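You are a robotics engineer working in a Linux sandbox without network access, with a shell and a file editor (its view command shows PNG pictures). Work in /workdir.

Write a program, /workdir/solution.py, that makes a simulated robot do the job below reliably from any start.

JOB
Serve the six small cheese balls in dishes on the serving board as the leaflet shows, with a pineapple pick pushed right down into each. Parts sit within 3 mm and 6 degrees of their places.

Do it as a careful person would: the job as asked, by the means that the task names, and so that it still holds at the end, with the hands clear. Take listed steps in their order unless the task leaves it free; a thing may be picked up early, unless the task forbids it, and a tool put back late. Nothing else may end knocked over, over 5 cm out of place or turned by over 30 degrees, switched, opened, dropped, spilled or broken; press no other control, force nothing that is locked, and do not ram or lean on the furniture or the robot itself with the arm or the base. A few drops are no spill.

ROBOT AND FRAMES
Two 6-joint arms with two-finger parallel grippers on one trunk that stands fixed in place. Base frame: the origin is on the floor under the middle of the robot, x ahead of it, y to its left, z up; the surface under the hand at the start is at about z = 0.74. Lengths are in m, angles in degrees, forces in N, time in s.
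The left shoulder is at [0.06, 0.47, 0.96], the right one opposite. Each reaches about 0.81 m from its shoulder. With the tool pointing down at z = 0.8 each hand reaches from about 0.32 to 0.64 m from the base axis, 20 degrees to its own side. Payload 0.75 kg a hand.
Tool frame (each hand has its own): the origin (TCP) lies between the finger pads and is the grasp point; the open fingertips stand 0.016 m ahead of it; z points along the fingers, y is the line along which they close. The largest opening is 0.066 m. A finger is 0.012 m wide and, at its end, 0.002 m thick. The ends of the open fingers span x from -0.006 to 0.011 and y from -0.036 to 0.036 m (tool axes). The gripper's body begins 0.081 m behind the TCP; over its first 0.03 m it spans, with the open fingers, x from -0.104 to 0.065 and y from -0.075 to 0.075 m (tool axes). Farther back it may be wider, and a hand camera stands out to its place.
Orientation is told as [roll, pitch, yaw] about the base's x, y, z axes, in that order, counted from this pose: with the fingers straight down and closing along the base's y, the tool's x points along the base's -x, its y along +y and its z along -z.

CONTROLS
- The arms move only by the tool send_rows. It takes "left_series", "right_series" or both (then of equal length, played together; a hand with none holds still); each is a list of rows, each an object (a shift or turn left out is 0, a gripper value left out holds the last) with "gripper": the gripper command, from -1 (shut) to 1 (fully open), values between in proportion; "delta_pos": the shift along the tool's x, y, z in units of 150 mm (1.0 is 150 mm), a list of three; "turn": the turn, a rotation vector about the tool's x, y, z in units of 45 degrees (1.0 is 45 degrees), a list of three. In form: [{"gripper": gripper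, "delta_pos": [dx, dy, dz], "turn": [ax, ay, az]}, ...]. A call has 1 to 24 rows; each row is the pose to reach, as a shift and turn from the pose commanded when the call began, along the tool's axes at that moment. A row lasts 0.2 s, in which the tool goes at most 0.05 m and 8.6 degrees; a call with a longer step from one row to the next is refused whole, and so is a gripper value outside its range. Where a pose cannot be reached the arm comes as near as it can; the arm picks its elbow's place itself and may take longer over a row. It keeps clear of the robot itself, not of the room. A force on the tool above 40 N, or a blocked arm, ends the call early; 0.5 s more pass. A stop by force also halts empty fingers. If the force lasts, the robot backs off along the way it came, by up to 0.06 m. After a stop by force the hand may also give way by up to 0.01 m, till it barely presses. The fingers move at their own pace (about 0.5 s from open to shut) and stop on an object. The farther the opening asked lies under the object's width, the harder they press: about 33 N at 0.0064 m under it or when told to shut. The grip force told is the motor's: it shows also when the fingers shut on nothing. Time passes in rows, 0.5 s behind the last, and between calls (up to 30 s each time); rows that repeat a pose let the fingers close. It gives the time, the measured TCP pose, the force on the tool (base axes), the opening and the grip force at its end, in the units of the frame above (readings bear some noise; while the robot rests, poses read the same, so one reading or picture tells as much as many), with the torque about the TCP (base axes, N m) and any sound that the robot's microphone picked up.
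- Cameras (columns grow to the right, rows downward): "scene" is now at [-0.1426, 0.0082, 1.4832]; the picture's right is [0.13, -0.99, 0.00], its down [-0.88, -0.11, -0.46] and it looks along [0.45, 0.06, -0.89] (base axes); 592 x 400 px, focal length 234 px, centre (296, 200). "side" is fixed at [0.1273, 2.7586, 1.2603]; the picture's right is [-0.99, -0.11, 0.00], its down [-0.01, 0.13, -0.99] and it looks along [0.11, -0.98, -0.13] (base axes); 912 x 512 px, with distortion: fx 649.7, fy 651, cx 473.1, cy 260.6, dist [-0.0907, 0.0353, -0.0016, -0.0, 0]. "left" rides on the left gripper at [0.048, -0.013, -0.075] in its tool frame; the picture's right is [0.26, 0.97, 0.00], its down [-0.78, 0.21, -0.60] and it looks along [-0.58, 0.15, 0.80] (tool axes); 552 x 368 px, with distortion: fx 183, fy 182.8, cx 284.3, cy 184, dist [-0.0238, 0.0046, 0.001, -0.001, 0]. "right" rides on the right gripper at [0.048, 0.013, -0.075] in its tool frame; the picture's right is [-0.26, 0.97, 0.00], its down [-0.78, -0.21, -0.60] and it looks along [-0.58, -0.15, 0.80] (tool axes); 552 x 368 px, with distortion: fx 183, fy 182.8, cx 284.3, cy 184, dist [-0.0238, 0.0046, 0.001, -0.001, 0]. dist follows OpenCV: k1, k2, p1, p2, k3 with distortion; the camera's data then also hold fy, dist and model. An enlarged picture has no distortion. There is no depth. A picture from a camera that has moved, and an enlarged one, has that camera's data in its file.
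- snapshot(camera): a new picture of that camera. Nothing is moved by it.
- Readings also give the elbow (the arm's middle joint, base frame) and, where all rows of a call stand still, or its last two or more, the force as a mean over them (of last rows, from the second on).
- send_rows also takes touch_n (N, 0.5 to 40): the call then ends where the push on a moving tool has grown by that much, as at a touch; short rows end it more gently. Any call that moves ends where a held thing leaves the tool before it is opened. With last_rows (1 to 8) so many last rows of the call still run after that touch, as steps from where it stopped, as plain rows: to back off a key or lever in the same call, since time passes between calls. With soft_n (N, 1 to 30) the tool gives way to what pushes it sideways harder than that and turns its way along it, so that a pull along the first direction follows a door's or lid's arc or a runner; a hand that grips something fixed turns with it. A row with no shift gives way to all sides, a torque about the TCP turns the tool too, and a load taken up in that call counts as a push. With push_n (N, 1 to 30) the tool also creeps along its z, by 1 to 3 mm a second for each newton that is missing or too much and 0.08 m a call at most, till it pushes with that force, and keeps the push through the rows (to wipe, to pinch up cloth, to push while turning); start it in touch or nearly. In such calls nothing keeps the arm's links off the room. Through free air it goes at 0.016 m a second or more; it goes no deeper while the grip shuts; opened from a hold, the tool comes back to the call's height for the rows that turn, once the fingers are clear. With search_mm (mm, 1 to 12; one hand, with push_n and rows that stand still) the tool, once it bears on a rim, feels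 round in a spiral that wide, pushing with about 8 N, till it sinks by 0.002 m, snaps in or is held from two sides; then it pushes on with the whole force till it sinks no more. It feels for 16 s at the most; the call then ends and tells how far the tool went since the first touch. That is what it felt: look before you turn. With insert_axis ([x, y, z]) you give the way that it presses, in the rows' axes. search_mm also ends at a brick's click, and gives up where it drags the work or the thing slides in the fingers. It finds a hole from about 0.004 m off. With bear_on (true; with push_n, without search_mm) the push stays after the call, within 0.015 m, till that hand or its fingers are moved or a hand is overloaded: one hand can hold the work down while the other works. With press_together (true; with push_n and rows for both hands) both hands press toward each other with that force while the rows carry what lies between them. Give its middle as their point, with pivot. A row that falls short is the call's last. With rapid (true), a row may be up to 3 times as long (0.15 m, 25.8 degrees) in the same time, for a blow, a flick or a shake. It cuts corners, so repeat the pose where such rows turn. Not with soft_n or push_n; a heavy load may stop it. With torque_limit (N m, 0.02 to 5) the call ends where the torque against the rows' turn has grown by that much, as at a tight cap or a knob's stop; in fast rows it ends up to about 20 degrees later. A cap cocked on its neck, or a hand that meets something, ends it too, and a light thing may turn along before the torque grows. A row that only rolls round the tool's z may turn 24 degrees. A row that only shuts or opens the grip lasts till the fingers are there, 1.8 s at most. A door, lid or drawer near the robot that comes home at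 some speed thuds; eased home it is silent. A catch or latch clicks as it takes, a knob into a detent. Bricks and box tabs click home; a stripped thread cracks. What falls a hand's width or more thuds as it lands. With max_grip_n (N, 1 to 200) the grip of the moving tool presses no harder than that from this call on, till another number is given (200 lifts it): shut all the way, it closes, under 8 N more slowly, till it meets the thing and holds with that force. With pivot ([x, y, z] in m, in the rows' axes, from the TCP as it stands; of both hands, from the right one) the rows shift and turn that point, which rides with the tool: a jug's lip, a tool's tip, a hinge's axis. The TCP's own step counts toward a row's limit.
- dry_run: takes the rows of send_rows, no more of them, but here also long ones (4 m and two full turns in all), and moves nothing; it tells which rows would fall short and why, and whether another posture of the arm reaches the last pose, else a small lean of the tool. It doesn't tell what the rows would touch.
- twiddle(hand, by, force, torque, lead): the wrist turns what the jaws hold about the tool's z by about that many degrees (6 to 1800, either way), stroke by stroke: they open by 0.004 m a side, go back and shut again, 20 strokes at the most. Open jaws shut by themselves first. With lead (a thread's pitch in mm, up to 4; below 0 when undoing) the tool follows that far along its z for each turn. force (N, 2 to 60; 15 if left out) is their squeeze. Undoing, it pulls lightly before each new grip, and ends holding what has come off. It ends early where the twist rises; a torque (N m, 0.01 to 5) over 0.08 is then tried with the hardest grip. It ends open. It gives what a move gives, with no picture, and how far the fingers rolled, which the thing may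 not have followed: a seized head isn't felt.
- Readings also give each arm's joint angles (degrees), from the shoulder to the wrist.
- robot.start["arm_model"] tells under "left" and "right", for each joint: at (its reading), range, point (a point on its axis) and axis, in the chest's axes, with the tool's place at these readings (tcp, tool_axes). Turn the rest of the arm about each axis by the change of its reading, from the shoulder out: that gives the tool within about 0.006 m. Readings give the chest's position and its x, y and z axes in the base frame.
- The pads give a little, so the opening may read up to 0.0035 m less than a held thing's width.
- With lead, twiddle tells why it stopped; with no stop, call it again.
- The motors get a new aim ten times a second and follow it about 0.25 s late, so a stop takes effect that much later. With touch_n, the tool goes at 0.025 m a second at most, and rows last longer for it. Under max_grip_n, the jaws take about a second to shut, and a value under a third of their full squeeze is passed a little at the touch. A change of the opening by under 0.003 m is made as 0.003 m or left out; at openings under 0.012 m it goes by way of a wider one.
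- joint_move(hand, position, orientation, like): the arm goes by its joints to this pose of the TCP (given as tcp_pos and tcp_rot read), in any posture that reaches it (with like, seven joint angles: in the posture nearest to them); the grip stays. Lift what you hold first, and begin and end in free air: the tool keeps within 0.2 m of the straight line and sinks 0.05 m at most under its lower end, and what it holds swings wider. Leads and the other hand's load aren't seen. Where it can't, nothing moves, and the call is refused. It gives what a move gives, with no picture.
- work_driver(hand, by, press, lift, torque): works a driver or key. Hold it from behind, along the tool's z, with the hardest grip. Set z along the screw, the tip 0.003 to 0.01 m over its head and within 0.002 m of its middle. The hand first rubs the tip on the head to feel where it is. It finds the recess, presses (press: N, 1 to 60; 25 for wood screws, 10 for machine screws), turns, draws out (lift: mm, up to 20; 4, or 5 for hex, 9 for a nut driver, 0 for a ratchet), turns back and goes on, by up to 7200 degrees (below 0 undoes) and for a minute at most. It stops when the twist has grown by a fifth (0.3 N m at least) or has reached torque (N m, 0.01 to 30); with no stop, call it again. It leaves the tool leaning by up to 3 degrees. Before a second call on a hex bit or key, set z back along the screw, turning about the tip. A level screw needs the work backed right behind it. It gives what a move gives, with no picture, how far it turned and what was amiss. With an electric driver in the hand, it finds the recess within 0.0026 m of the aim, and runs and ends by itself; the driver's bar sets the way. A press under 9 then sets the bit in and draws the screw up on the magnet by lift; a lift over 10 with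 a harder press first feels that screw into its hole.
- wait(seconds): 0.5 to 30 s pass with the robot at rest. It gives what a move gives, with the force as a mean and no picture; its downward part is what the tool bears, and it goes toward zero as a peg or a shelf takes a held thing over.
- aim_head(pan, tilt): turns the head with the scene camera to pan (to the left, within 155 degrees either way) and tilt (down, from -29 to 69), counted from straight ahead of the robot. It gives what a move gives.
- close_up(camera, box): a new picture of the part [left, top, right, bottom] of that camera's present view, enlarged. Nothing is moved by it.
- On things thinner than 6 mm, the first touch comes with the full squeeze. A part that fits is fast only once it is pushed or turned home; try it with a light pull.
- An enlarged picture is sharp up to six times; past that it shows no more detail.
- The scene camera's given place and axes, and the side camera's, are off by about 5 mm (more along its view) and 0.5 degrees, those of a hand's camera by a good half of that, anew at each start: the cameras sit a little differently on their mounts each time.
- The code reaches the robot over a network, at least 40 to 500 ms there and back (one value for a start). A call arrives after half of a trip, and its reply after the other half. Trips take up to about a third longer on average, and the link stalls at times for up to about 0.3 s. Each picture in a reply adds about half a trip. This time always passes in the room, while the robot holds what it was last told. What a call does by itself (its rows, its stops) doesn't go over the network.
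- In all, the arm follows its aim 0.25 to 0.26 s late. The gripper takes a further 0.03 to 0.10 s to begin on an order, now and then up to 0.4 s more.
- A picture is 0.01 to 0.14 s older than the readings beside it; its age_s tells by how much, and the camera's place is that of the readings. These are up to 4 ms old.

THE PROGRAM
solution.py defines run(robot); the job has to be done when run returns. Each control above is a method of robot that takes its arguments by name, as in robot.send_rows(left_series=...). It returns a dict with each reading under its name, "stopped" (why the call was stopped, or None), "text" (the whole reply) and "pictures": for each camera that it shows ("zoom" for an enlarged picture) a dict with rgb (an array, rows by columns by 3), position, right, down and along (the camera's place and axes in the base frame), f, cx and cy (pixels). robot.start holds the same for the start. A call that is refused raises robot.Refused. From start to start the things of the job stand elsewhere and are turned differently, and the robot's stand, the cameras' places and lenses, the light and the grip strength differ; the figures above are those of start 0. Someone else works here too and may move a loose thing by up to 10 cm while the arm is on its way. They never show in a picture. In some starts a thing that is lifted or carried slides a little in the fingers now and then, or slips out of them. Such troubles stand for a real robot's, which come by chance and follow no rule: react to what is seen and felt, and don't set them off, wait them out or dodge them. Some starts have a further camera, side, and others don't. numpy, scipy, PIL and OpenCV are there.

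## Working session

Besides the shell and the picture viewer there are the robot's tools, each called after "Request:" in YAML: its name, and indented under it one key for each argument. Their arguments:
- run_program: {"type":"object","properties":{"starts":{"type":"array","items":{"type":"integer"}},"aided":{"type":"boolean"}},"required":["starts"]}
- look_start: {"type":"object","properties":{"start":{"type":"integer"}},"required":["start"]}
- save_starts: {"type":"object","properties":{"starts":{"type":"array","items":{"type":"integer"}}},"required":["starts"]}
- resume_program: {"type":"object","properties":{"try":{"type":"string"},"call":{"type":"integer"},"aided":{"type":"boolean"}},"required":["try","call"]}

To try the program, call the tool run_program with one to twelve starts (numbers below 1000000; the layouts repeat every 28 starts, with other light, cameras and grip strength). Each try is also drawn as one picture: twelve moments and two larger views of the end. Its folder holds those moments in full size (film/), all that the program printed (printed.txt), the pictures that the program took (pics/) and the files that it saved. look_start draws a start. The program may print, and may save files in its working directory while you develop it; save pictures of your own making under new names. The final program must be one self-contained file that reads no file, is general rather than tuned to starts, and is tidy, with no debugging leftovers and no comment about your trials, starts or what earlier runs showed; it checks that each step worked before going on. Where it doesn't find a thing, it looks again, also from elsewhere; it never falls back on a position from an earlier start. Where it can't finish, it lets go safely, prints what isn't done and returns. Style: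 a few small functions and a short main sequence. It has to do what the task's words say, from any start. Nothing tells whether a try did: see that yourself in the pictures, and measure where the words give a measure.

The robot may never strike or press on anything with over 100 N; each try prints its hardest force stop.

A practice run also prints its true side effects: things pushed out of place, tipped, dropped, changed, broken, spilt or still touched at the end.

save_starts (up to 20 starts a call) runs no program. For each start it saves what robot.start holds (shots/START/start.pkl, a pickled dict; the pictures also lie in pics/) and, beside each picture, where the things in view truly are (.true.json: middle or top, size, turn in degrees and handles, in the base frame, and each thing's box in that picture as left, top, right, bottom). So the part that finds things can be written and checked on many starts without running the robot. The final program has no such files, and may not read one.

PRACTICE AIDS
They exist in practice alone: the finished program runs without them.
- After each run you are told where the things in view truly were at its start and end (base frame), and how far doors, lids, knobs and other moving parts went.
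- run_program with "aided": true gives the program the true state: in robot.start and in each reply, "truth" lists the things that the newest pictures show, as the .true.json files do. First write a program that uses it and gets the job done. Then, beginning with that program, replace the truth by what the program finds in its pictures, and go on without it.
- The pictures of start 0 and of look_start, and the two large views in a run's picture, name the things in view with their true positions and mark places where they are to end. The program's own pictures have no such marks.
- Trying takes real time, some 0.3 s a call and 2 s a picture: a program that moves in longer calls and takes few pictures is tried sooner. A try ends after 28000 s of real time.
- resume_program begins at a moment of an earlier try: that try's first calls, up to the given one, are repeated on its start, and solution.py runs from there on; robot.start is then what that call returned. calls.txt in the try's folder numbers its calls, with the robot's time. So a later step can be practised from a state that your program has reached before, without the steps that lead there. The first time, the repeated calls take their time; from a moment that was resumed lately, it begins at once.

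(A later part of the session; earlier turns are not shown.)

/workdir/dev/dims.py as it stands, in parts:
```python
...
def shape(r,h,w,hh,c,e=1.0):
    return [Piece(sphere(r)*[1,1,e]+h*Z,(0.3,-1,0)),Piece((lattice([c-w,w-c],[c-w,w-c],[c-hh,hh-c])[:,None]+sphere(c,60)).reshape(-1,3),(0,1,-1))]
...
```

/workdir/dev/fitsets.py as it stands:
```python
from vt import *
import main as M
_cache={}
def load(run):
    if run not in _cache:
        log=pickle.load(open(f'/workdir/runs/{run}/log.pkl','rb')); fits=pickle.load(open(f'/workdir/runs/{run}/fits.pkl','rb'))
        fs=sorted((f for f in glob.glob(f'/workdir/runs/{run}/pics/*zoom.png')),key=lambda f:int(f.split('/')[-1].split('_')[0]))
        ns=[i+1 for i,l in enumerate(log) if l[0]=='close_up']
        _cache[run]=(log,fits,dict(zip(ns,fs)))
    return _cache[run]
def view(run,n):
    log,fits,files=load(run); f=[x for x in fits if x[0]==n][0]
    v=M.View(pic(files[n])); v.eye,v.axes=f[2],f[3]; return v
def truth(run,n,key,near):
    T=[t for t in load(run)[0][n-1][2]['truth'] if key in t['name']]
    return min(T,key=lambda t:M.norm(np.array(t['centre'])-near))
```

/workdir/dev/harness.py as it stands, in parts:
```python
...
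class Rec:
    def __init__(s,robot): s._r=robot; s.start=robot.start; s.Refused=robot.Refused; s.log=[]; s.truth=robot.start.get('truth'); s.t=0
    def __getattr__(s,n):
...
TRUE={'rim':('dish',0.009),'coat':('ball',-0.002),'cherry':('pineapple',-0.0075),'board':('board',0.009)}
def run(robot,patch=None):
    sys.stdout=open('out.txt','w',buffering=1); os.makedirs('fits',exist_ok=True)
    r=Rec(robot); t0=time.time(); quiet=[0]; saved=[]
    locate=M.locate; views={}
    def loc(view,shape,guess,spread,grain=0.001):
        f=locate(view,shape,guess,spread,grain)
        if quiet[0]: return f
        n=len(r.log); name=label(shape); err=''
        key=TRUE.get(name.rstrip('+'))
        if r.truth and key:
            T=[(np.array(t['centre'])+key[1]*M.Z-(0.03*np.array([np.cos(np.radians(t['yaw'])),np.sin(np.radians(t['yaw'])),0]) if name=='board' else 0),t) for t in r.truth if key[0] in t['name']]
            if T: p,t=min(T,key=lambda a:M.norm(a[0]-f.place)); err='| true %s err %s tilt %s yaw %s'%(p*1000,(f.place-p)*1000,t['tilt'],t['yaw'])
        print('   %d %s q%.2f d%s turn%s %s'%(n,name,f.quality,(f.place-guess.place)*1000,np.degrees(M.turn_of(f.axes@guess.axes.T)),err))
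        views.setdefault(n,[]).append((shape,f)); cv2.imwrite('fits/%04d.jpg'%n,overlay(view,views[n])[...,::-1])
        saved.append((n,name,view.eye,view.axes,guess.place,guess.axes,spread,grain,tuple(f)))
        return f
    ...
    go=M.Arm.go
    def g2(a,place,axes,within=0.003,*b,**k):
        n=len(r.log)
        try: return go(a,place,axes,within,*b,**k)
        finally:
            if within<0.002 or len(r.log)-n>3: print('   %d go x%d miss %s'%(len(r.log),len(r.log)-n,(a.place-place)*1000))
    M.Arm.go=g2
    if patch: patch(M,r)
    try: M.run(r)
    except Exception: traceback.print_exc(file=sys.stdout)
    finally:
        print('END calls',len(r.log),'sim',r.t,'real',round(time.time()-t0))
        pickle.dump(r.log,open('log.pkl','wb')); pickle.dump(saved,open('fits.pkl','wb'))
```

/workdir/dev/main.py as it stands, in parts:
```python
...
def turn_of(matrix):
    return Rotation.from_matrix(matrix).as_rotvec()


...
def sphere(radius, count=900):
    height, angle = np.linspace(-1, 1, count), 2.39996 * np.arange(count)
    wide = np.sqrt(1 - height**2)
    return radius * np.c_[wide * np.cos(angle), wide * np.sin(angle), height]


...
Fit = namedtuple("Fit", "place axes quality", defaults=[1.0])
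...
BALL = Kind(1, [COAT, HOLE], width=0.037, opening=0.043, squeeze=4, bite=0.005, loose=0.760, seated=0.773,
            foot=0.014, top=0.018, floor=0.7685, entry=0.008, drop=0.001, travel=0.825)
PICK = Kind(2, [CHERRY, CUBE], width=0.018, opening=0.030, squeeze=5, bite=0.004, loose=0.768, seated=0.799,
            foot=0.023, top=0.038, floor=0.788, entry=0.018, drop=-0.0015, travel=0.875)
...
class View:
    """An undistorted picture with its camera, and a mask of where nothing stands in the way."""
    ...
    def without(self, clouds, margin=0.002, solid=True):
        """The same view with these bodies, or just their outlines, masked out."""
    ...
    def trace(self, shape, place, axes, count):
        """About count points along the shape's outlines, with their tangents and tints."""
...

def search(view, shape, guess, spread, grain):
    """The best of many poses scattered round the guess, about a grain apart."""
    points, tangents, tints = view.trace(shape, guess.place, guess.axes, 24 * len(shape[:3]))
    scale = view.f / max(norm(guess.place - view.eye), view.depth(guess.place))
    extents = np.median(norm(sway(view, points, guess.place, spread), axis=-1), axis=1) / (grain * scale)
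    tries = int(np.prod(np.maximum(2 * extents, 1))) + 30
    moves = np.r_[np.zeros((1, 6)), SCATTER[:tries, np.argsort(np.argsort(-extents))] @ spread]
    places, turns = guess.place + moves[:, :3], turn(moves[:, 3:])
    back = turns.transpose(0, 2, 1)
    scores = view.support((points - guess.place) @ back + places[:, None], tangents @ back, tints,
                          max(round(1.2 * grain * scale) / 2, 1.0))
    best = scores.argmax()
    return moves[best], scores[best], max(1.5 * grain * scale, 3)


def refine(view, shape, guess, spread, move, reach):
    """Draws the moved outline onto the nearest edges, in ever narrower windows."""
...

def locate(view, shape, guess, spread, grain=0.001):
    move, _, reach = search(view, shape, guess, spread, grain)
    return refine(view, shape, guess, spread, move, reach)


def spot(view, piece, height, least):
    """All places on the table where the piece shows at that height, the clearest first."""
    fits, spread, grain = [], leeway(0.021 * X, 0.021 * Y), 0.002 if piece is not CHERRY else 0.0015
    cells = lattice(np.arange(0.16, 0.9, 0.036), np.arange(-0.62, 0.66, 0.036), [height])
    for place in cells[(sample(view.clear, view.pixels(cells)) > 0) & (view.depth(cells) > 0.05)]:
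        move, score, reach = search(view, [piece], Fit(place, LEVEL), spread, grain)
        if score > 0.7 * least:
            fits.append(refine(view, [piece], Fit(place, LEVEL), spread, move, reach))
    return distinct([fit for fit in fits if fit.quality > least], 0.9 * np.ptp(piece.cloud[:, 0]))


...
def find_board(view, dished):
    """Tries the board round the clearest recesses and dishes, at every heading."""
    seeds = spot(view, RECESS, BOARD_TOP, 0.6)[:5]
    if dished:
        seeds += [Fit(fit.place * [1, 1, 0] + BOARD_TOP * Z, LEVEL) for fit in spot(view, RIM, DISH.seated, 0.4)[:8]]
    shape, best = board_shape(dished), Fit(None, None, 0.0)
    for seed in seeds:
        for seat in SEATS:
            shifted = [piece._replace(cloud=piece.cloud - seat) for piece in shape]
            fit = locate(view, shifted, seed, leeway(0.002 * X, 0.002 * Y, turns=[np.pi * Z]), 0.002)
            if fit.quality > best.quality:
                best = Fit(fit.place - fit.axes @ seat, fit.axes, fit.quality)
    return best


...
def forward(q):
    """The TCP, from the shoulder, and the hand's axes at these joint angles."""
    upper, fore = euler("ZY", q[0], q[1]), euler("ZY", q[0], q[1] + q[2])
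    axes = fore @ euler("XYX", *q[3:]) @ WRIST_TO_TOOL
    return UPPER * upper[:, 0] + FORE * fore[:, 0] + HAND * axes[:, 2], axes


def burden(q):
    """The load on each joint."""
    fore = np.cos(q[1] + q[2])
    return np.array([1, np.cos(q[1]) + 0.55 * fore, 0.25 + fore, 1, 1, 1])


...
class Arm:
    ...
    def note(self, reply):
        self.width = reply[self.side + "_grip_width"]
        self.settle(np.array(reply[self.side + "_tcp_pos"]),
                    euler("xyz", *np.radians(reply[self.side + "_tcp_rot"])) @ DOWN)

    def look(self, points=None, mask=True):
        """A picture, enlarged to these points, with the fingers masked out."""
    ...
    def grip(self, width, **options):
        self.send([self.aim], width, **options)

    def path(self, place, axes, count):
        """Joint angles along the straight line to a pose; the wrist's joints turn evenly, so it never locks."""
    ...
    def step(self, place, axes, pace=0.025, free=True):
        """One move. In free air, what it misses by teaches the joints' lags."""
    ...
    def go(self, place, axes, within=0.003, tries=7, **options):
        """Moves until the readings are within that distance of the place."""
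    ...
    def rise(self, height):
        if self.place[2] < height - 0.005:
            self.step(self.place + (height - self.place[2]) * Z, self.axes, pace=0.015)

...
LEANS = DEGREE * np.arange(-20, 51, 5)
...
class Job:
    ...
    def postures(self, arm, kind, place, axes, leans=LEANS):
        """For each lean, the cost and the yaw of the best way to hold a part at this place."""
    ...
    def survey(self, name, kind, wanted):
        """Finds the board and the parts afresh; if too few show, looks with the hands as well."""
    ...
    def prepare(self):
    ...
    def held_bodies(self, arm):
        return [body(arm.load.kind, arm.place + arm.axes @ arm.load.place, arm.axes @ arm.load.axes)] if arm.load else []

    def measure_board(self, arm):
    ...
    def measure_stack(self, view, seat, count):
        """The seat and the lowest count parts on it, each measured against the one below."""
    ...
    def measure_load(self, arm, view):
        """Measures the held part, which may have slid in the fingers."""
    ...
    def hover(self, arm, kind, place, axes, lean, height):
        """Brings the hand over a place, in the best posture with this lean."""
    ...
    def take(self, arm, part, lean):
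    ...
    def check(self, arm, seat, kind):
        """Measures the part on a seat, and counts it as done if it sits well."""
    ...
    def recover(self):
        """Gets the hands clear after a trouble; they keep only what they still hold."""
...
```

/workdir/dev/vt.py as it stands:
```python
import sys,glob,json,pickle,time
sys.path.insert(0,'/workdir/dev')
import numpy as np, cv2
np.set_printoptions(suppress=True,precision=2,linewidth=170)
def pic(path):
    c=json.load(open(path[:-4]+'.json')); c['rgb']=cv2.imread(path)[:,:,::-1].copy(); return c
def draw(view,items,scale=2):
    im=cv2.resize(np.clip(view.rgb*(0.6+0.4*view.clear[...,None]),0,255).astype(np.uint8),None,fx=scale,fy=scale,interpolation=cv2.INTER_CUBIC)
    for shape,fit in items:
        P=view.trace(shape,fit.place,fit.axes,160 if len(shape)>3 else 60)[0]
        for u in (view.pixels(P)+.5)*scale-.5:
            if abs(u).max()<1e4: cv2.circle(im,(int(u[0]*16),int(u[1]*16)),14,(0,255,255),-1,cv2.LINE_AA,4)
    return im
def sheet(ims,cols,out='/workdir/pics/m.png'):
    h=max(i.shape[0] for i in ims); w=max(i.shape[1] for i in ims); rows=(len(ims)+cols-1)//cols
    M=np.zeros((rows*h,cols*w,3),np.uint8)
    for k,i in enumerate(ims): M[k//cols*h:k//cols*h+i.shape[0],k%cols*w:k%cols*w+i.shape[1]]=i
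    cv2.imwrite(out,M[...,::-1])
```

```bash
cd /workdir/dev; python3 - <<'E'
s=open('main.py').read()
def rep(a,b):
    global s
    assert s.count(a)==1,(s.count(a),a); s=s.replace(a,b)
rep('''def search(view, shape, guess, spread, grain):
    """The best of many poses scattered round the guess, about a grain apart."""
    points, tangents, tints = view.trace(shape, guess.place, guess.axes, 24 * len(shape[:3]))''','''def search(view, shape, guess, spread, grain, count):
    """Moves scattered round the guess, about a grain apart, with their scores: the best first."""
    points, tangents, tints = view.trace(shape, guess.place, guess.axes, count)''')
rep('''    best = scores.argmax()
    return moves[best], scores[best], max(1.5 * grain * scale, 3)
''','''    order = np.argsort(-scores)
    return moves[order], scores[order], max(1.5 * grain * scale, 3)
''')
rep('''def locate(view, shape, guess, spread, grain=0.001):
    move, _, reach = search(view, shape, guess, spread, grain)
    return refine(view, shape, guess, spread, move, reach)
''','''def locate(view, shape, guess, spread, grain=0.0007, keep=4):
    moves, _, reach = search(view, shape, guess, spread, grain, 80)
    return max((refine(view, shape, guess, spread, move, reach) for move in moves[:keep]), key=lambda fit: fit.quality)
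''')
rep('''        move, score, reach = search(view, [piece], Fit(place, LEVEL), spread, grain)
        if score > 0.7 * least:
            fits.append(refine(view, [piece], Fit(place, LEVEL), spread, move, reach))''','''        moves, scores, reach = search(view, [piece], Fit(place, LEVEL), spread, grain, 24)
        if scores[0] > 0.7 * least:
            fits.append(refine(view, [piece], Fit(place, LEVEL), spread, moves[0], reach))''')
rep('turns=[np.pi * Z]), 0.002)','turns=[np.pi * Z]), 0.002, 1)')
open('main.py','w').write(s)
E
time python3 ballb.py
```

```text
21
plain rms [0.71 0.63 0.04] max [1.92 1.4  0.08] q 0.62 0.73
mask 0.0007 rms [0.6  0.56 0.04] max [1.57 0.98 0.08] q 0.59 0.71
mask2 0.0007 rms [0.61 0.54 0.02] max [1.57 0.99 0.05] q 0.54 0.7
mask 0.0012 rms [0.59 0.58 0.03] max [1.58 1.22 0.07] q 0.59 0.7
mask2 0.0012 rms [0.58 0.61 0.02] max [1.58 1.41 0.04] q 0.53 0.67
tint rms [0.62 0.57 0.04] max [1.55 1.22 0.07] q 0.56 0.71
tint2 rms [1.47 2.02 0.04] max [3.72 6.54 0.09] q 0.21 0.49
hole 3.9 18 rms [0.66 0.64 0.05] max [1.6  1.33 0.11] q 0.56 0.69
hole 4.1 18 rms [0.63 0.6  0.04] max [1.58 1.18 0.09] q 0.57 0.7
hole 4.3 18 rms [0.61 0.56 0.03] max [1.58 0.98 0.08] q 0.59 0.71
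hole 4.1 17.5 rms [0.67 0.66 0.05] max [1.58 1.47 0.12] q 0.59 0.71
hole 4.1 18.4 rms [0.55 0.6  0.04] max [1.58 1.27 0.09] q 0.56 0.69
plain rms [0.69 0.62 0.04] max [1.92 1.41 0.07] q 0.62 0.73
mask 0.0007 rms [0.59 0.57 0.03] max [1.56 0.96 0.07] q 0.6 0.71
mask2 0.0007 rms [0.63 0.54 0.02] max [1.56 0.95 0.05] q 0.55 0.7
mask 0.0012 rms [0.59 0.56 0.03] max [1.56 0.95 0.07] q 0.6 0.7
mask2 0.0012 rms [0.58 0.53 0.02] max [1.56 1.   0.04] q 0.54 0.68
tint rms [0.61 0.59 0.04] max [1.53 1.38 0.07] q 0.55 0.71
tint2 rms [2.89 3.28 0.04] max [8.07 8.75 0.08] q 0.23 0.5
hole 3.9 18 rms [0.63 0.67 0.05] max [1.59 1.45 0.1 ] q 0.57 0.69
hole 4.1 18 rms [0.62 0.6  0.04] max [1.56 1.16 0.09] q 0.59 0.7
hole 4.3 18 rms [0.59 0.56 0.03] max [1.56 0.95 0.07] q 0.6 0.71
hole 4.1 17.5 rms [0.64 0.61 0.05] max [1.56 1.16 0.11] q 0.58 0.71
hole 4.1 18.4 rms [0.57 0.68 0.04] max [1.56 1.59 0.09] q 0.57 0.68
real	0m25.023s
user	0m24.494s
sys	0m0.649s
```

```bash
cd /workdir/dev; cat > mkstate.py <<'E'
from fitsets import *
import main_v0 as V0
log,fits,files=load('014_start2')
class Replay:
    def __init__(s):
        s.start=pickle.load(open('/workdir/shots/2/start.pkl','rb')); s.i=0
    def __getattr__(s,n):
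        def f(**k):
            m,kk,r=log[s.i]; s.i+=1; assert m==n,(s.i,m,n)
            if n=='close_up': r=dict(r,pictures={'zoom':pic(files[s.i])})
            return r
        return f
r=Replay(); job=V0.Job(r); job.prepare(); print(r.i,[np.degrees(a.errors[:9]) for a in job.arms])
def lens(v): return dict(rgb=np.zeros(v.rgb.shape,np.uint8),position=v.eye,right=v.axes[:,0],down=v.axes[:,1],along=v.axes[:,2],f=v.f,cx=v.centre[0]+.5,cy=v.centre[1]+.5)
st=dict(job=dict(board=M.Fit(*job.board),leaflet=M.Fit(*job.leaflet),lens=M.View(lens(job.lens)),layers=[2]*6,parts=None),
        arms=[dict(errors=a.errors,eye=a.eye,mount=a.mount,lens=M.View(lens(a.lens))) for a in job.arms])
pickle.dump(st,open('/workdir/dev/st14.pkl','wb'))
E
python3 mkstate.py
python3 - <<'E'
s=open('/workdir/dev/harness.py').read()
s=s.replace('''    def loc(view,shape,guess,spread,grain=0.001):
        f=locate(view,shape,guess,spread,grain)''','''    def loc(view,shape,guess,spread,*grain,**kw):
        f=locate(view,shape,guess,spread,*grain,**kw)''')
s=s.replace('''def run(robot,patch=None):''','''def restore(r,st):
    """a Job in a saved state"""
    for side,a in zip(M.SHOULDERS,st['arms']):
        v=a['lens']; r.start.setdefault('pictures',{})
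        r.start['pictures']=dict(r.start['pictures'] or {}); r.start['pictures'][side]=dict(rgb=v.rgb,position=v.eye,right=v.axes[:,0],down=v.axes[:,1],along=v.axes[:,2],f=v.f,cx=v.centre[0]+.5,cy=v.centre[1]+.5)
    if 'left_tcp_pos' not in r.start: r.start.update({k:v for k,v in r.wait(seconds=0.5).items() if k!='pictures'})
    job=M.Job(r); job.__dict__.update(st['job'])
    for arm,a in zip(job.arms,st['arms']): arm.__dict__.update(a); arm.note(r.start)
    return job
def run(robot,patch=None,main=None):''')
s=s.replace("    try: M.run(r)\n","    try: (main or M.run)(r)\n")
s=s.replace("s.start=robot.start;","s.start=dict(robot.start);")
open('/workdir/dev/harness.py','w').write(s)
E
cat > exp1.py <<'E'
import harness,pickle
from main import *
import main as M
def main(r):
    job=harness.restore(r,pickle.load(open('/workdir/dev/st14.pkl','rb')))
    job.survey('pick',PICK,6); arm=job.arms[1]
    order=sorted(job.parts,key=lambda p:-p.place[1])
    for part,seat,sq in zip(order,(0,2,1),(5,5,5)):
        costs=job.postures(arm,PICK,part.place,part.axes)[0]+job.postures(arm,PICK,job.seat(seat,PICK),job.board.axes)[0]
        lean=LEANS[costs.argmin()]; print('lean',np.degrees(lean),costs)
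        try:
            job.take(arm,part,lean); kind=PICK
            goal=job.seat(seat,kind)
            hand=job.hover(arm,kind,goal,job.board.axes,arm.lean,kind.travel-kind.seated+0.005)
            job.measure_board(arm); goal=job.seat(seat,kind)
            arm.go(goal+0.04*Z-hand@arm.load.place,hand,within=0.002)
            view=arm.look(np.r_[goal+sphere(0.036,40)-0.03*Z,arm.place+sphere(0.033,40)])
            held=job.measure_load(arm,view)
            stack=job.measure_stack(view.without(job.held_bodies(arm)),seat,2)
            entry=stack[-1].place+(PICK.seated-BALL.seated)*Z
            hand,offset=arm.axes,held.place-arm.place
            arm.go(entry+0.02*Z-offset,hand,within=0.0008,pace=0.012)
            arm.snapped=False
            for dz in (10,3,1,0,-1,-2,-3,-4,-5,-6,-7,-8,-10,-12,-14):
                arm.step(entry+dz/1000*Z-offset,hand,pace=0.006,free=False)
                rep=r.log[-1][2]; print(dz,'at',(arm.place+offset-entry)*1000,rep['right_mean force'] if 'right_mean force' in rep else '',rep.get('heard'))
                if dz in (0,-3,-6,-10) or arm.snapped:
                    v=arm.look(np.r_[goal+sphere(0.036,40)-0.03*Z,arm.place+sphere(0.033,40)]); load=arm.load
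                    try: job.measure_load(arm,v)
                    except Trouble: pass
                    arm.load=load
                if arm.snapped: break
            arm.grip(0.025); arm.load=None; arm.rise(arm.place[2]+0.045); job.check(arm,seat,PICK); job.layers[seat]=3
        except Trouble as t: print('TROUBLE',t); job.recover(); job.parts=[]
E
cat > ../solution.py <<'E'
import sys; sys.path.insert(0,'/workdir/dev')
import harness, exp1
def run(robot): harness.run(robot,main=exp1.main)
E
```

```text
57 [array([-0.85, -0.14,  0.53,  3.27, -1.72, -1.5 ,  0.27,  0.26, -0.02]), array([ 0.24,  0.25,  0.24, -1.46,  1.53, -0.23, -0.19,  0.26, -0.  ])]
```

Request:
resume_program:
  try: "014_start2"
  call: 732
  aided: true

```text
start 2: the program ran to its end; ended at 1612 s after 162 calls; force stops 0; side effects: none; picture: runs/015_start2/film.png
truly, at the start (base frame, m): serving board middle [0.45, 0.07, 0.749], turned 0.0 degrees; tasting dish middle [0.286, 0.372, 0.749], turned -61.0 degrees; pecan cheese ball middle [0.327, -0.2, 0.762], turned -91.0 degrees; tasting dish middle [0.288, 0.215, 0.749], turned 163.0 degrees; chive cheese ball middle [0.399, -0.202, 0.762], turned -91.0 degrees; tasting dish middle [0.406, 0.443, 0.749], turned 170.0 degrees; paprika cheese ball middle [0.326, -0.268, 0.762], turned -91.0 degrees; tasting dish middle [0.404, 0.294, 0.749], turned -5.0 degrees; paprika cheese ball middle [0.324, -0.336, 0.762], turned -91.0 degrees; tasting dish middle [0.507, 0.427, 0.749], turned -107.0 degrees; pecan cheese ball middle [0.396, -0.338, 0.762], turned -91.0 degrees; tasting dish middle [0.591, 0.21, 0.749], turned -29.0 degrees; chive cheese ball middle [0.398, -0.27, 0.762], turned -91.0 degrees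; pineapple pick middle [0.558, -0.113, 0.775], turned -101.0 degrees; pineapple pick middle [0.549, -0.158, 0.775], turned -101.0 degrees; pineapple pick middle [0.54, -0.202, 0.775], turned -101.0 degrees
truly, at the end (base frame, m): serving board middle [0.45, 0.07, 0.749], turned 0.0 degrees; tasting dish middle [0.498, 0.109, 0.76], turned -19.0 degrees; pecan cheese ball middle [0.421, 0.108, 0.775], turned -137.0 degrees; tasting dish middle [0.498, 0.032, 0.76], turned -145.0 degrees; chive cheese ball middle [0.421, 0.037, 0.775], turned -47.0 degrees; tasting dish middle [0.421, 0.107, 0.76], turned 78.0 degrees; paprika cheese ball middle [0.497, 0.032, 0.775], turned -25.0 degrees; tasting dish middle [0.421, 0.034, 0.76], turned 16.0 degrees; paprika cheese ball middle [0.344, 0.112, 0.775], turned 7.0 degrees; tasting dish middle [0.343, 0.033, 0.76], turned -129.0 degrees; pecan cheese ball middle [0.344, 0.034, 0.775], turned -136.0 degrees; tasting dish middle [0.343, 0.109, 0.76], turned -92.0 degrees; chive cheese ball middle [0.497, 0.108, 0.775], turned 28.0 degrees; pineapple pick middle [0.344, 0.034, 0.806], turned -91.0 degrees; pineapple pick middle [0.421, 0.037, 0.806], turned 0.0 degrees; pineapple pick middle [0.344, 0.112, 0.806], turned 0.0 degrees
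```

```bash
cd /workdir; cut -c1-170 runs/015_start2/out.txt
```

```text
[3 1315s 6s] find_board (array([420.4,  73.7, 758. ]), np.float64(-0.1), 0.9)
[5 1315s 14s] survey pick(520,-286,768,-15) pick(511,-330,768,-16) pick(529,-242,768,-16) pick(538,-198,768,-11) pick(547,-154,768,-11) pick(557,-110,768,-11)
lean 20.0 [ 29.4  23.9  20.4 143.6 364.9 134.5   4.9   1.1   0.5   0.6   1.4   2.8   5.    7.8  11.6]
   9 grip 30.0 -> 29.7 at [ 558.  -107.1  827.7] q [ 31. -29.  43.  18.  61. -54.]
   10 cherry q0.82 d[-1.1  0.1  0.5] turn[0. 0. 0.] | true [ 558.  -113.   767.5] err [-1.8  2.9  1. ] tilt 0 yaw -101.0
   10 cherry+ q0.79 d[-0.  -0.1  0.2] turn[-0.1 -0.  -0.1] | true [ 558.  -113.   767.5] err [-1.8  2.7  1.2] tilt 0 yaw -101.0
   13 go x3 miss [ 0.3 -0.1 -0.1]
   17 go x4 miss [-0.9 -0.2  0.5]
   18 grip 1.0 -> 17.7 at [ 558.5 -108.   769.3] q [ 31. -24.  45.  18.  54. -56.]
   22 board q0.70 d[-0.7  1.   0.7] turn[0.  0.1 0. ] | true [420.  70. 758.] err [-0.3  4.8  0.7] tilt 0 yaw 0.0
   24 cherry+ q0.62 d[-0.  -0.9  0.7] turn[3.1 0.3 0. ] | true [343.   31.  836.5] err [-2.5  4.7  2.2] tilt 1 yaw -90.0
   24 rim q0.94 d[-0.5 -0.3 -0.6] turn[ 0.1  0.1 -0. ] | true [343.  32. 769.] err [-1.9  4.6  0.1] tilt 0 yaw -128.0
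   24 coat+ q0.79 d[-1.2 -1.   0. ] turn[0. 0. 0.] | true [342.  31. 773.] err [-2.1  4.6  0.2] tilt 0 yaw -133.0
   31 go x7 miss [-0.1 -0.1 -0.2]
10 at [-0.1 -0.2  8.3]  None
3 at [-0.2 -0.8  2.8]  None
1 at [ 0.3 -0.7  1.9]  None
0 at [0.7 0.1 1.5]  None
   36 cherry+ q0.56 d[-0.1 -0.2  0.2] turn[0.  0.2 0. ] | true [342.   32.  798.5] err [-2.2  4.5  2.5] tilt 0 yaw -90.0
-1 at [1.2 0.7 1.2]  None
-2 at [0.4 0.2 0. ]  None
-3 at [0.3 0.3 0.2]  None
   40 cherry+ q0.62 d[ 0.  -0.3  1.8] turn[-1.  -0.1 -0. ] | true [342.   32.  798.5] err [-2.1  4.5  2.8] tilt 1 yaw -90.0
-4 at [ 0.5 -0.2 -5.1]  None
-5 at [ 0.6 -0.1 -4.9]  None
-6 at [ 0.1 -0.2 -5.2]  None
   44 cherry+ q0.50 d[-0.1  1.   5.7] turn[-2.7 -0.5 -0. ] | true [342.   32.  799.5] err [-2.2  6.   0.3] tilt 1 yaw -90.0
-7 at [ 0.9  0.4 -5.5]  None
-8 at [ 0.4  0.  -5.4]  None
-10 at [ 1.1  1.  -5.5]  None
   48 cherry+ q0.55 d[-0.   0.5  6.4] turn[-2.7 -0.3 -0. ] | true [344.   33.  799.5] err [-2.9  5.8  0.9] tilt 1 yaw -91.0
-12 at [ 1.8  2.1 -5.5]  None
-14 at [ 2.2  3.  -5.8]  None
   51 grip 25.0 -> 24.8 at [341.7  41.3 793. ] q [ 58. -35.  63.  16.  44. -40.]
   53 rim q0.94 d[-0.1  0.5 -0.7] turn[-0.3  0.1  0. ] | true [343.  33. 769.] err [-1.4  4.4  0.1] tilt 0 yaw -129.0
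   53 coat+ q0.67 d[0.9 2.  0. ] turn[0. 0. 0.] | true [344.  34. 773.] err [-1.5  5.4  0.1] tilt 0 yaw -136.0
   53 cherry+ q0.77 d[-0.3 -0.   0.7] turn[-0.3  0.2  0. ] | true [344.   34.  798.5] err [-1.8  5.4  1.3] tilt 0 yaw -91.0
[53 1409s 155s] check misfit 0.86 [2, 2, 2, 2, 2, 2]
lean 20.0 [ 29.7  25.6 125.4 251.5 357.1 354.  111.8   1.2   0.5   0.6   1.4   2.8   5.    7.8  11.4]
   58 grip 30.0 -> 29.7 at [ 548.3 -154.5  823.3] q [ 38. -35.  57. -16.  55.  58.]
   59 cherry q0.83 d[ 1.9 -3.1 -0. ] turn[0. 0. 0.] | true [ 550.  -158.   767.5] err [-0.2  0.4  0.5] tilt 0 yaw -102.0
   59 cherry+ q0.86 d[-0.2  0.3  0.4] turn[ 0.7 -0.2 -0.5] | true [ 550.  -158.   767.5] err [-0.4  0.6  0.9] tilt 0 yaw -102.0
   63 go x4 miss [ 0.4 -0.5 -0.9]
   66 go x3 miss [ 0.5 -0.5  0.2]
   67 grip 1.0 -> 17.7 at [ 551.1 -157.4  764.8] q [ 38. -30.  58. -18.  48.  61.]
   73 board q0.73 d[-0.1  0.3 -0.3] turn[-0.  0.  0.] | true [420.  70. 758.] err [-0.5  5.  -0.3] tilt 0 yaw 0.0
   80 go x7 miss [-0.4  0.5  1.7]
   81 cherry+ q0.61 d[ 0.2 -0.6 -0.2] turn[2.4 0.1 0. ] | true [421.   34.  839.5] err [-2.2  4.1  1.6] tilt 0 yaw 0.0
   81 rim q0.94 d[-0.8 -1.   0. ] turn[ 0.1 -0.  -0. ] | true [421.  32. 769.] err [-2.3  4.  -0.3] tilt 0 yaw 18.0
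   81 coat+ q0.69 d[-0.7  1.1  0. ] turn[0. 0. 0.] | true [420.  32. 773.] err [-1.9  5.1 -0.2] tilt 0 yaw -45.0
   86 go x5 miss [0.  0.3 0.4]
10 at [-1.5 -0.8  8.4]  None
3 at [ 1.  -0.3  2. ]  None
1 at [1.2 0.7 1.6]  None
0 at [1.  0.6 1.3]  None
   91 cherry+ q0.47 d[-0.   0.1  0.3] turn[-0.1 -0.1 -0. ] | true [420.   35.  798.5] err [-1.8  3.8  2. ] tilt 0 yaw 0.0
-1 at [-0.2 -0.4 -1.8]  None
-2 at [-0.7 -1.6 -1.2]  None
-3 at [-0.9 -0.9 -0.5]  None
   95 cherry+ q0.55 d[0.1 0.5 3. ] turn[-1.1  0.  -0. ] | true [419.   33.  799.5] err [-2.1  4.9  1.5] tilt 0 yaw 1.0
-4 at [0.8 0.8 1.1]  None
-5 at [-0.8  0.7 -2.5]  None
-6 at [ 0.2  1.6 -3. ]  None
   99 cherry+ q0.62 d[-0.   0.6  3.8] turn[-3.8  0.2 -0. ] | true [420.   35.  798.5] err [-2.4  5.   1.1] tilt 1 yaw 1.0
-7 at [ 0.4  1.6 -3.1]  None
-8 at [ 0.1  1.4 -2.8]  None
-10 at [ 1.   2.5 -2.8]  None
   103 cherry+ q0.62 d[-0.   0.4  3.9] turn[-3.1  0.2 -0. ] | true [420.   36.  798.5] err [-1.9  5.2  0.9] tilt 1 yaw 0.0
-12 at [ 1.8  3.8 -3. ]  None
-14 at [ 1.6  3.4 -3.2]  None
   106 grip 25.0 -> 25.0 at [418.6  41.5 790.6] q [ 51. -26.  45.  17.  53. -46.]
   108 rim q0.94 d[0.3 0.9 0.2] turn[-0.1  0.  -0. ] | true [421.  33. 769.] err [-1.2  4.9 -0.1] tilt 0 yaw 16.0
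   108 coat+ q0.63 d[-0.   4.1  0. ] turn[0. 0. 0.] | true [421.  37. 773.] err [-1.2  5.  -0.1] tilt 0 yaw -47.0
   108 cherry+ q0.79 d[-0.1 -0.   0.2] turn[-0.6  0.2  1.5] | true [421.   37.  798.5] err [-1.3  4.9  0.6] tilt 0 yaw 0.0
[108 1510s 326s] check misfit 1.65 [3, 2, 2, 2, 2, 2]
lean 25.0 [ 33.2 151.7 367.4 361.9 357.6 354.6 352.7 130.    0.7   0.6   2.3   2.7   4.9   7.7  11.6]
   113 grip 30.0 -> 30.0 at [ 540.6 -199.6  822.3] q [ 36. -43.  73. -24.  43.  64.]
   114 cherry q0.85 d[ 2.4 -2.6  0.2] turn[0. 0. 0.] | true [ 541.  -201.   767.5] err [ 0.1 -0.2  0.7] tilt 0 yaw -102.0
   114 cherry+ q0.85 d[-0.1  0.3  0.2] turn[ 0.8 -0.1  0.7] | true [ 541.  -201.   767.5] err [-0.   0.1  1. ] tilt 0 yaw -102.0
   118 go x4 miss [-0.3 -0.3 -0.7]
   122 go x4 miss [0.3 0.7 0.2]
   123 grip 1.0 -> 17.5 at [ 543.3 -200.3  765.3] q [ 36. -37.  73. -27.  38.  67.]
   128 board q0.75 d[ 0.1 -0.4  0.7] turn[ 0.   0.1 -0.2] | true [420.  70. 758.] err [-0.3  4.6  0.7] tilt 0 yaw 0.0
   132 go x4 miss [-0.4  0.5  0.1]
   133 cherry+ q0.54 d[0.2 0.1 0.5] turn[-0.1  0.1 -0. ] | true [343.  109.  837.5] err [-2.   5.4  1.6] tilt 0 yaw 1.0
   133 rim q0.94 d[-0.3  0.2 -0.1] turn[-0.5  0.1 -0. ] | true [343. 108. 769.] err [-1.5  5.2  0.7] tilt 0 yaw -91.0
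   133 coat+ q0.89 d[0.1 1.  0. ] turn[0. 0. 0.] | true [343. 109. 773.] err [-1.4  5.2  0.7] tilt 0 yaw 8.0
   140 go x7 miss [ 0.  -0.8 -0.8]
10 at [-0.2  0.8 10.4]  None
3 at [-1.4 -0.3  4.4]  None
1 at [-0.6  0.3  0.9]  None
0 at [-0.3 -0.1  1. ]  None
   145 cherry+ q0.59 d[ 0.  -0.5  0.2] turn[0.2 0.3 0. ] | true [343.  109.  798.5] err [-2.3  5.3  2.5] tilt 0 yaw 1.0
-1 at [0.1 0.5 1.6]  None
-2 at [-0.1  1.7  1. ]  None
-3 at [0.7 2.4 0.8]  None
   149 cherry+ q0.60 d[ 0.1 -0.3  0.1] turn[-0.1  0.3 -0. ] | true [344.  112.  798.5] err [-2.2  5.2  2.3] tilt 1 yaw 1.0
-4 at [ 1.   2.6 -0.2]  None
-5 at [1.2 2.5 0.1]  None
-6 at [ 0.5  1.8 -0.2]  None
   153 cherry+ q0.60 d[-0.  -0.5  1. ] turn[-3.3  0.5 -0. ] | true [344.  111.  798.5] err [-2.3  5.1  2.1] tilt 2 yaw 0.0
-7 at [ 0.9  3.5 -0.4]  None
-8 at [ 0.9  3.  -0.8]  None
-10 at [ 1.4  3.7 -0.8]  None
   157 cherry+ q0.59 d[-0.  -0.7  1.7] turn[-4.   0.5 -0. ] | true [344.  113.  798.5] err [-1.6  5.1  1.9] tilt 3 yaw 0.0
-12 at [ 1.5  3.9 -1.3]  None
-14 at [ 1.4  4.  -1. ]  None
   160 grip 25.0 -> 24.5 at [343.3 119.9 794.7] q [ 61. -23.  40.  17.  49. -37.]
   162 rim q0.94 d[-0.   1.3 -0.2] turn[-0.8  0.1 -0. ] | true [343. 109. 769.] err [-1.2  5.3  0.6] tilt 0 yaw -92.0
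   162 coat+ q0.80 d[0.8 3.3 0.1] turn[0. 0. 0.] | true [344. 112. 773.] err [-1.4  5.6  0.6] tilt 0 yaw 7.0
   162 cherry+ q0.82 d[-0.3 -0.1  0.1] turn[-0.7  0.2  0.8] | true [344.  112.  798.5] err [-1.6  5.5  1.3] tilt 0 yaw 0.0
[162 1612s 497s] check misfit 1.51 [3, 2, 3, 2, 2, 2]
END calls 162 sim 1611.7 real 497
```

```bash
cd /workdir/dev; cat > stiff.py <<'E'
from moves import *
import main as N
def jac(q):
    p,a=M.forward(q); J=[]
    for j in range(6):
        p2,a2=M.forward(q+1e-5*np.eye(6)[j]); J.append(np.r_[p2-p,M.turn_of(a2@a.T)]/1e-5)
    return np.array(J)
run=sys.argv[1]
log=pickle.load(open(f'/workdir/runs/{run}/log.pkl','rb'))
for side in ('left','right'):
    T=[];L=[];B=[]
    for m in moves(run):
        if m['side']!=side or m['stopped'] or m['i']>1000 or np.degrees(m['q1'][2])<45 or len(m['aims'])==24: continue
        r=log[m['i']-1][2]; W=np.r_[r[side+'_wrist_force'],r[side+'_ft_torque']]
        T.append(jac(m['q1'])@W); L.append(np.degrees(m['q1']-m['aims'][-1])); B.append(N.burden(m['q1']))
    T,L,B=map(np.array,(T,L,B))
    for j in range(6):
        A=np.c_[T[:,j],B[:,j]]; w=np.linalg.lstsq(A,L[:,j],rcond=None)[0]
        print(side,j,'deg/Nm %.3f sag %.2f'%tuple(w),'res %.2f'%(L[:,j]-A@w).std(),'torque sd %.2f'%T[:,j].std(),'lag sd %.2f'%L[:,j].std(), 'p5/95',np.percentile(T[:,j],[5,95]))
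E
python3 stiff.py 014_start2
```

```text
left 0 deg/Nm 0.105 sag -0.03 res 0.17 torque sd 0.43 lag sd 0.18 p5/95 [-0.66  0.79]
left 1 deg/Nm 0.256 sag 0.80 res 0.56 torque sd 1.89 lag sd 0.74 p5/95 [-2.72  3.65]
left 2 deg/Nm 0.124 sag 0.30 res 0.31 torque sd 2.64 lag sd 0.46 p5/95 [-3.66  4.19]
left 3 deg/Nm -0.023 sag 0.03 res 0.28 torque sd 0.15 lag sd 0.28 p5/95 [-0.26  0.24]
left 4 deg/Nm -0.036 sag 0.11 res 0.30 torque sd 1.55 lag sd 0.30 p5/95 [-2.39  2.63]
left 5 deg/Nm -0.078 sag -0.06 res 0.35 torque sd 0.06 lag sd 0.35 p5/95 [-0.1  0.1]
right 0 deg/Nm 0.127 sag 0.01 res 0.19 torque sd 0.45 lag sd 0.20 p5/95 [-0.69  0.75]
right 1 deg/Nm 0.254 sag 0.78 res 0.56 torque sd 1.82 lag sd 0.74 p5/95 [-2.34  3.63]
right 2 deg/Nm 0.130 sag 0.37 res 0.31 torque sd 2.56 lag sd 0.47 p5/95 [-3.62  4.48]
right 3 deg/Nm 0.155 sag 0.03 res 0.27 torque sd 0.21 lag sd 0.27 p5/95 [-0.3   0.32]
right 4 deg/Nm -0.031 sag 0.02 res 0.28 torque sd 1.52 lag sd 0.29 p5/95 [-2.68  2.86]
right 5 deg/Nm -0.194 sag -0.04 res 0.32 torque sd 0.06 lag sd 0.32 p5/95 [-0.09  0.1 ]
```

```bash
cd /workdir/dev; cat > stiff.py <<'E'
from moves import *
import main as N
def jac(q):
    p,a=M.forward(q); J=[]
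    for j in range(6):
        p2,a2=M.forward(q+1e-5*np.eye(6)[j]); J.append(np.r_[p2-p,M.turn_of(a2@a.T)]/1e-5)
    return np.array(J)
run=sys.argv[1]
log=pickle.load(open(f'/workdir/runs/{run}/log.pkl','rb'))
for side in ('left','right'):
    D=[]
    for m in moves(run):
        if m['side']!=side or m['stopped'] or m['i']>1000 or np.degrees(m['q1'][2])<45 or len(m['aims'])==24: continue
        r=log[m['i']-1][2]; D.append((jac(m['q1']),np.array(r[side+'_wrist_force']),np.array(r[side+'_ft_torque']),np.degrees(m['q1']-m['aims'][-1]),N.burden(m['q1']),m['q1']))
    L=np.array([d[3] for d in D]); B=np.array([d[4] for d in D])
    def wristJ(d):
        J=d[0].copy(); a=M.forward(d[5])[1]; return J[:,:3]-np.cross(J[:,3:],0.2*a[:,2])
    for name,fn in (('force tcp',lambda d:d[0][:,:3]@d[1]),('torque only',lambda d:d[0][:,3:]@d[2]),('force wrist',lambda d:wristJ(d)@d[1]+d[0][:,3:]@d[2])):
        T=np.array([fn(d) for d in D]); print(side,name)
        for j in range(6):
            A=np.c_[T[:,j],B[:,j]]; w=np.linalg.lstsq(A,L[:,j],rcond=None)[0]
            print('  ',j,'deg/Nm %.3f sag %.2f'%tuple(w),'res %.2f'%(L[:,j]-A@w).std(),'torque sd %.2f'%T[:,j].std(),'lag sd %.2f'%L[:,j].std(), 'p5/95',np.percentile(T[:,j],[5,95]))
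E
python3 stiff.py 014_start2; python3 - <<'E'
import pickle
log=pickle.load(open('/workdir/runs/015_start2/log.pkl','rb'))
for i in list(range(31,52))+list(range(140,161)):
    n,k,r=log[i]
    if n=='send_rows': print(i+1,r['right_tcp_pos'],r['right_tcp_rot'],r['right_wrist_force'],r['right_ft_torque'],r['right_grip_force'],r['right_grip_width'])
E
```

```text
left force tcp
   0 deg/Nm 0.091 sag -0.04 res 0.17 torque sd 0.45 lag sd 0.18 p5/95 [-0.67  0.82]
   1 deg/Nm 0.218 sag 0.81 res 0.58 torque sd 2.09 lag sd 0.74 p5/95 [-3.01  3.97]
   2 deg/Nm 0.116 sag 0.30 res 0.31 torque sd 2.83 lag sd 0.46 p5/95 [-3.97  4.39]
   3 deg/Nm -0.101 sag 0.03 res 0.28 torque sd 0.17 lag sd 0.28 p5/95 [-0.29  0.28]
   4 deg/Nm -0.047 sag 0.11 res 0.29 torque sd 1.67 lag sd 0.30 p5/95 [-2.71  2.88]
   5 deg/Nm 1148039180.972 sag -0.06 res 0.35 torque sd 0.00 lag sd 0.35 p5/95 [-0.  0.]
left torque only
   0 deg/Nm 0.123 sag -0.03 res 0.18 torque sd 0.10 lag sd 0.18 p5/95 [-0.18  0.16]
   1 deg/Nm -0.498 sag 0.88 res 0.72 torque sd 0.28 lag sd 0.74 p5/95 [-0.35  0.36]
   2 deg/Nm -0.769 sag 0.34 res 0.39 torque sd 0.28 lag sd 0.46 p5/95 [-0.35  0.36]
   3 deg/Nm 0.287 sag 0.02 res 0.28 torque sd 0.09 lag sd 0.28 p5/95 [-0.12  0.12]
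   4 deg/Nm 0.481 sag 0.10 res 0.27 torque sd 0.30 lag sd 0.30 p5/95 [-0.36  0.37]
   5 deg/Nm -0.078 sag -0.06 res 0.35 torque sd 0.06 lag sd 0.35 p5/95 [-0.1  0.1]
left force wrist
   0 deg/Nm 0.213 sag -0.03 res 0.17 torque sd 0.29 lag sd 0.18 p5/95 [-0.46  0.49]
   1 deg/Nm 0.318 sag 0.83 res 0.19 torque sd 2.24 lag sd 0.74 p5/95 [-2.32  3.77]
   2 deg/Nm 0.294 sag 0.28 res 0.30 torque sd 1.15 lag sd 0.46 p5/95 [-1.33  1.62]
   3 deg/Nm 0.287 sag 0.02 res 0.28 torque sd 0.09 lag sd 0.28 p5/95 [-0.12  0.12]
   4 deg/Nm 0.481 sag 0.10 res 0.27 torque sd 0.30 lag sd 0.30 p5/95 [-0.36  0.37]
   5 deg/Nm -0.078 sag -0.06 res 0.35 torque sd 0.06 lag sd 0.35 p5/95 [-0.1  0.1]
right force tcp
   0 deg/Nm 0.120 sag 0.01 res 0.19 torque sd 0.48 lag sd 0.20 p5/95 [-0.72  0.82]
   1 deg/Nm 0.226 sag 0.79 res 0.57 torque sd 1.96 lag sd 0.74 p5/95 [-2.58  3.81]
   2 deg/Nm 0.124 sag 0.38 res 0.31 torque sd 2.69 lag sd 0.47 p5/95 [-3.71  4.76]
   3 deg/Nm 0.049 sag 0.03 res 0.27 torque sd 0.23 lag sd 0.27 p5/95 [-0.35  0.36]
   4 deg/Nm -0.036 sag 0.02 res 0.28 torque sd 1.61 lag sd 0.29 p5/95 [-2.85  3.06]
   5 deg/Nm -384816987.860 sag -0.04 res 0.32 torque sd 0.00 lag sd 0.32 p5/95 [-0.  0.]
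right torque only
   0 deg/Nm -0.243 sag 0.02 res 0.20 torque sd 0.11 lag sd 0.20 p5/95 [-0.19  0.18]
   1 deg/Nm -0.675 sag 0.87 res 0.71 torque sd 0.20 lag sd 0.74 p5/95 [-0.27  0.27]
   2 deg/Nm -1.100 sag 0.41 res 0.40 torque sd 0.20 lag sd 0.47 p5/95 [-0.27  0.27]
   3 deg/Nm 0.413 sag 0.03 res 0.27 torque sd 0.10 lag sd 0.27 p5/95 [-0.13  0.14]
   4 deg/Nm 0.432 sag 0.01 res 0.27 torque sd 0.23 lag sd 0.29 p5/95 [-0.28  0.28]
   5 deg/Nm -0.194 sag -0.04 res 0.32 torque sd 0.06 lag sd 0.32 p5/95 [-0.09  0.1 ]
right force wrist
   0 deg/Nm 0.274 sag 0.01 res 0.19 torque sd 0.25 lag sd 0.20 p5/95 [-0.34  0.4 ]
   1 deg/Nm 0.338 sag 0.79 res 0.20 torque sd 2.04 lag sd 0.74 p5/95 [-1.94  3.62]
   2 deg/Nm 0.297 sag 0.35 res 0.30 torque sd 1.17 lag sd 0.47 p5/95 [-1.35  1.65]
   3 deg/Nm 0.413 sag 0.03 res 0.27 torque sd 0.10 lag sd 0.27 p5/95 [-0.13  0.14]
   4 deg/Nm 0.432 sag 0.01 res 0.27 torque sd 0.23 lag sd 0.29 p5/95 [-0.28  0.28]
   5 deg/Nm -0.194 sag -0.04 res 0.32 torque sd 0.06 lag sd 0.32 p5/95 [-0.09  0.1 ]
32 [0.3397, 0.0404, 0.8269] [0.0, -21.9, 88.5] [0.8, 1.4, -3.5] [0.29, -0.05, -0.11] 3.9 0.0177
33 [0.3397, 0.0398, 0.8214] [-0.2, -22.0, 88.6] [5.8, 8.1, -1.5] [-0.02, 0.12, -0.06] 3.4 0.0177
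34 [0.3402, 0.0399, 0.8205] [-0.2, -22.0, 88.5] [4.1, 6.7, -0.6] [-0.2, 0.14, 0.05] 3.5 0.0177
35 [0.3406, 0.0407, 0.8201] [-0.2, -22.0, 88.5] [-1.2, -2.8, -0.4] [-0.02, 0.17, -0.03] 3.6 0.0177
37 [0.3411, 0.0412, 0.8198] [-0.2, -22.3, 88.5] [3.7, 7.6, 0.0] [0.01, -0.02, -0.02] 3.4 0.0177
38 [0.3403, 0.0407, 0.8186] [-0.2, -22.3, 88.3] [1.5, 1.5, 0.2] [0.09, -0.24, -0.01] 3.1 0.0177
39 [0.3402, 0.0408, 0.8188] [-0.2, -22.2, 88.4] [-6.1, -8.8, 0.6] [0.19, -0.17, -0.01] 3.2 0.0177
41 [0.3405, 0.0404, 0.8135] [-0.1, -21.9, 88.2] [1.0, 0.0, -1.1] [-0.03, 0.14, -0.01] 3.7 0.0177
42 [0.3406, 0.0405, 0.8137] [-0.1, -21.9, 88.3] [-2.0, -3.2, -1.2] [0.15, 0.02, -0.09] 3.2 0.0177
43 [0.3401, 0.0404, 0.8133] [-0.1, -22.0, 88.6] [1.5, 4.1, -0.7] [-0.11, 0.14, 0.04] 3.6 0.0177
45 [0.3409, 0.0409, 0.8131] [-0.2, -22.2, 88.2] [7.2, 12.2, -1.2] [-0.01, 0.14, -0.06] 3.5 0.0177
46 [0.3404, 0.0406, 0.8132] [-0.1, -22.0, 88.5] [1.7, 0.9, -0.5] [-0.09, 0.16, 0.01] 3.7 0.0177
47 [0.3411, 0.0415, 0.8131] [-0.1, -22.3, 88.2] [-1.2, -3.9, 1.5] [-0.1, 0.19, 0.02] 3.3 0.0177
49 [0.3418, 0.0424, 0.8131] [-0.5, -22.7, 88.5] [3.1, 4.4, 1.6] [-0.08, -0.04, 0.05] 3.7 0.0177
50 [0.3421, 0.0432, 0.8128] [-0.6, -22.9, 88.2] [-0.2, -2.1, 4.4] [0.06, 0.06, -0.04] 3.8 0.0177
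51 [0.3417, 0.0425, 0.8126] [-0.5, -22.6, 88.2] [-2.8, -4.3, 1.1] [0.22, -0.05, -0.11] 0.0 0.0248
52 [0.3412, 0.0427, 0.8584] [-0.6, -23.0, 88.5] [7.2, 11.6, -1.5] [-0.28, 0.04, 0.09] 0.1 0.0248
141 [0.3404, 0.1168, 0.8267] [-0.1, -27.1, 89.1] [7.7, 14.1, -1.2] [-0.18, 0.02, 0.05] 6.5 0.0175
142 [0.3394, 0.1158, 0.8207] [0.1, -27.1, 89.1] [0.8, 2.6, -1.8] [0.13, -0.24, -0.04] 7.0 0.0175
143 [0.3402, 0.1163, 0.8172] [0.0, -27.2, 89.0] [-1.0, -1.4, -1.9] [0.19, -0.01, -0.07] 7.0 0.0175
144 [0.3405, 0.116, 0.8173] [0.0, -26.9, 89.1] [-6.8, -11.8, -2.6] [0.27, -0.05, -0.08] 7.0 0.0175
146 [0.3408, 0.1166, 0.8179] [-0.1, -27.0, 89.2] [-7.4, -12.7, 0.1] [0.25, -0.01, -0.06] 7.0 0.0175
147 [0.3408, 0.1176, 0.8173] [0.0, -27.5, 89.2] [-0.9, -2.5, -0.4] [-0.07, 0.2, 0.03] 6.8 0.0175
148 [0.3415, 0.1182, 0.8171] [-0.3, -27.7, 89.1] [5.6, 10.7, 0.4] [-0.19, 0.18, 0.06] 7.3 0.0175
150 [0.3419, 0.1184, 0.8161] [0.0, -27.9, 88.9] [11.2, 19.9, -0.4] [-0.14, 0.22, 0.02] 5.8 0.0175
151 [0.342, 0.1183, 0.8164] [-0.3, -27.8, 89.1] [6.4, 11.6, 1.1] [-0.18, 0.12, 0.04] 6.0 0.0175
152 [0.3413, 0.1177, 0.8161] [-0.2, -27.5, 89.1] [-4.9, -7.3, 1.6] [0.19, -0.2, -0.05] 6.0 0.0175
154 [0.3417, 0.1192, 0.8159] [-0.3, -28.0, 89.1] [9.9, 17.7, 2.3] [-0.21, 0.27, 0.05] 6.4 0.0175
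155 [0.3417, 0.1187, 0.8155] [-0.3, -28.0, 89.1] [5.2, 8.3, 2.1] [-0.23, 0.02, 0.09] 6.3 0.0175
156 [0.3422, 0.1194, 0.8155] [-0.4, -28.2, 89.0] [0.4, 2.0, 2.5] [0.25, -0.01, -0.07] 5.8 0.0175
158 [0.3423, 0.1195, 0.815] [-0.5, -28.4, 89.2] [-1.6, -2.3, 5.3] [0.01, 0.07, 0.02] 5.7 0.0175
159 [0.3422, 0.1197, 0.8153] [-0.5, -28.2, 89.2] [-0.4, -1.7, 4.7] [-0.03, 0.16, 0.02] 5.8 0.0175
160 [0.3426, 0.1193, 0.815] [-0.7, -28.1, 89.4] [-0.5, -0.9, 2.9] [0.15, 0.04, -0.03] 0.0 0.0245
161 [0.3427, 0.1199, 0.8616] [-1.0, -28.6, 89.4] [8.1, 14.4, 0.2] [-0.2, 0.08, 0.05] 0.0 0.0245
```

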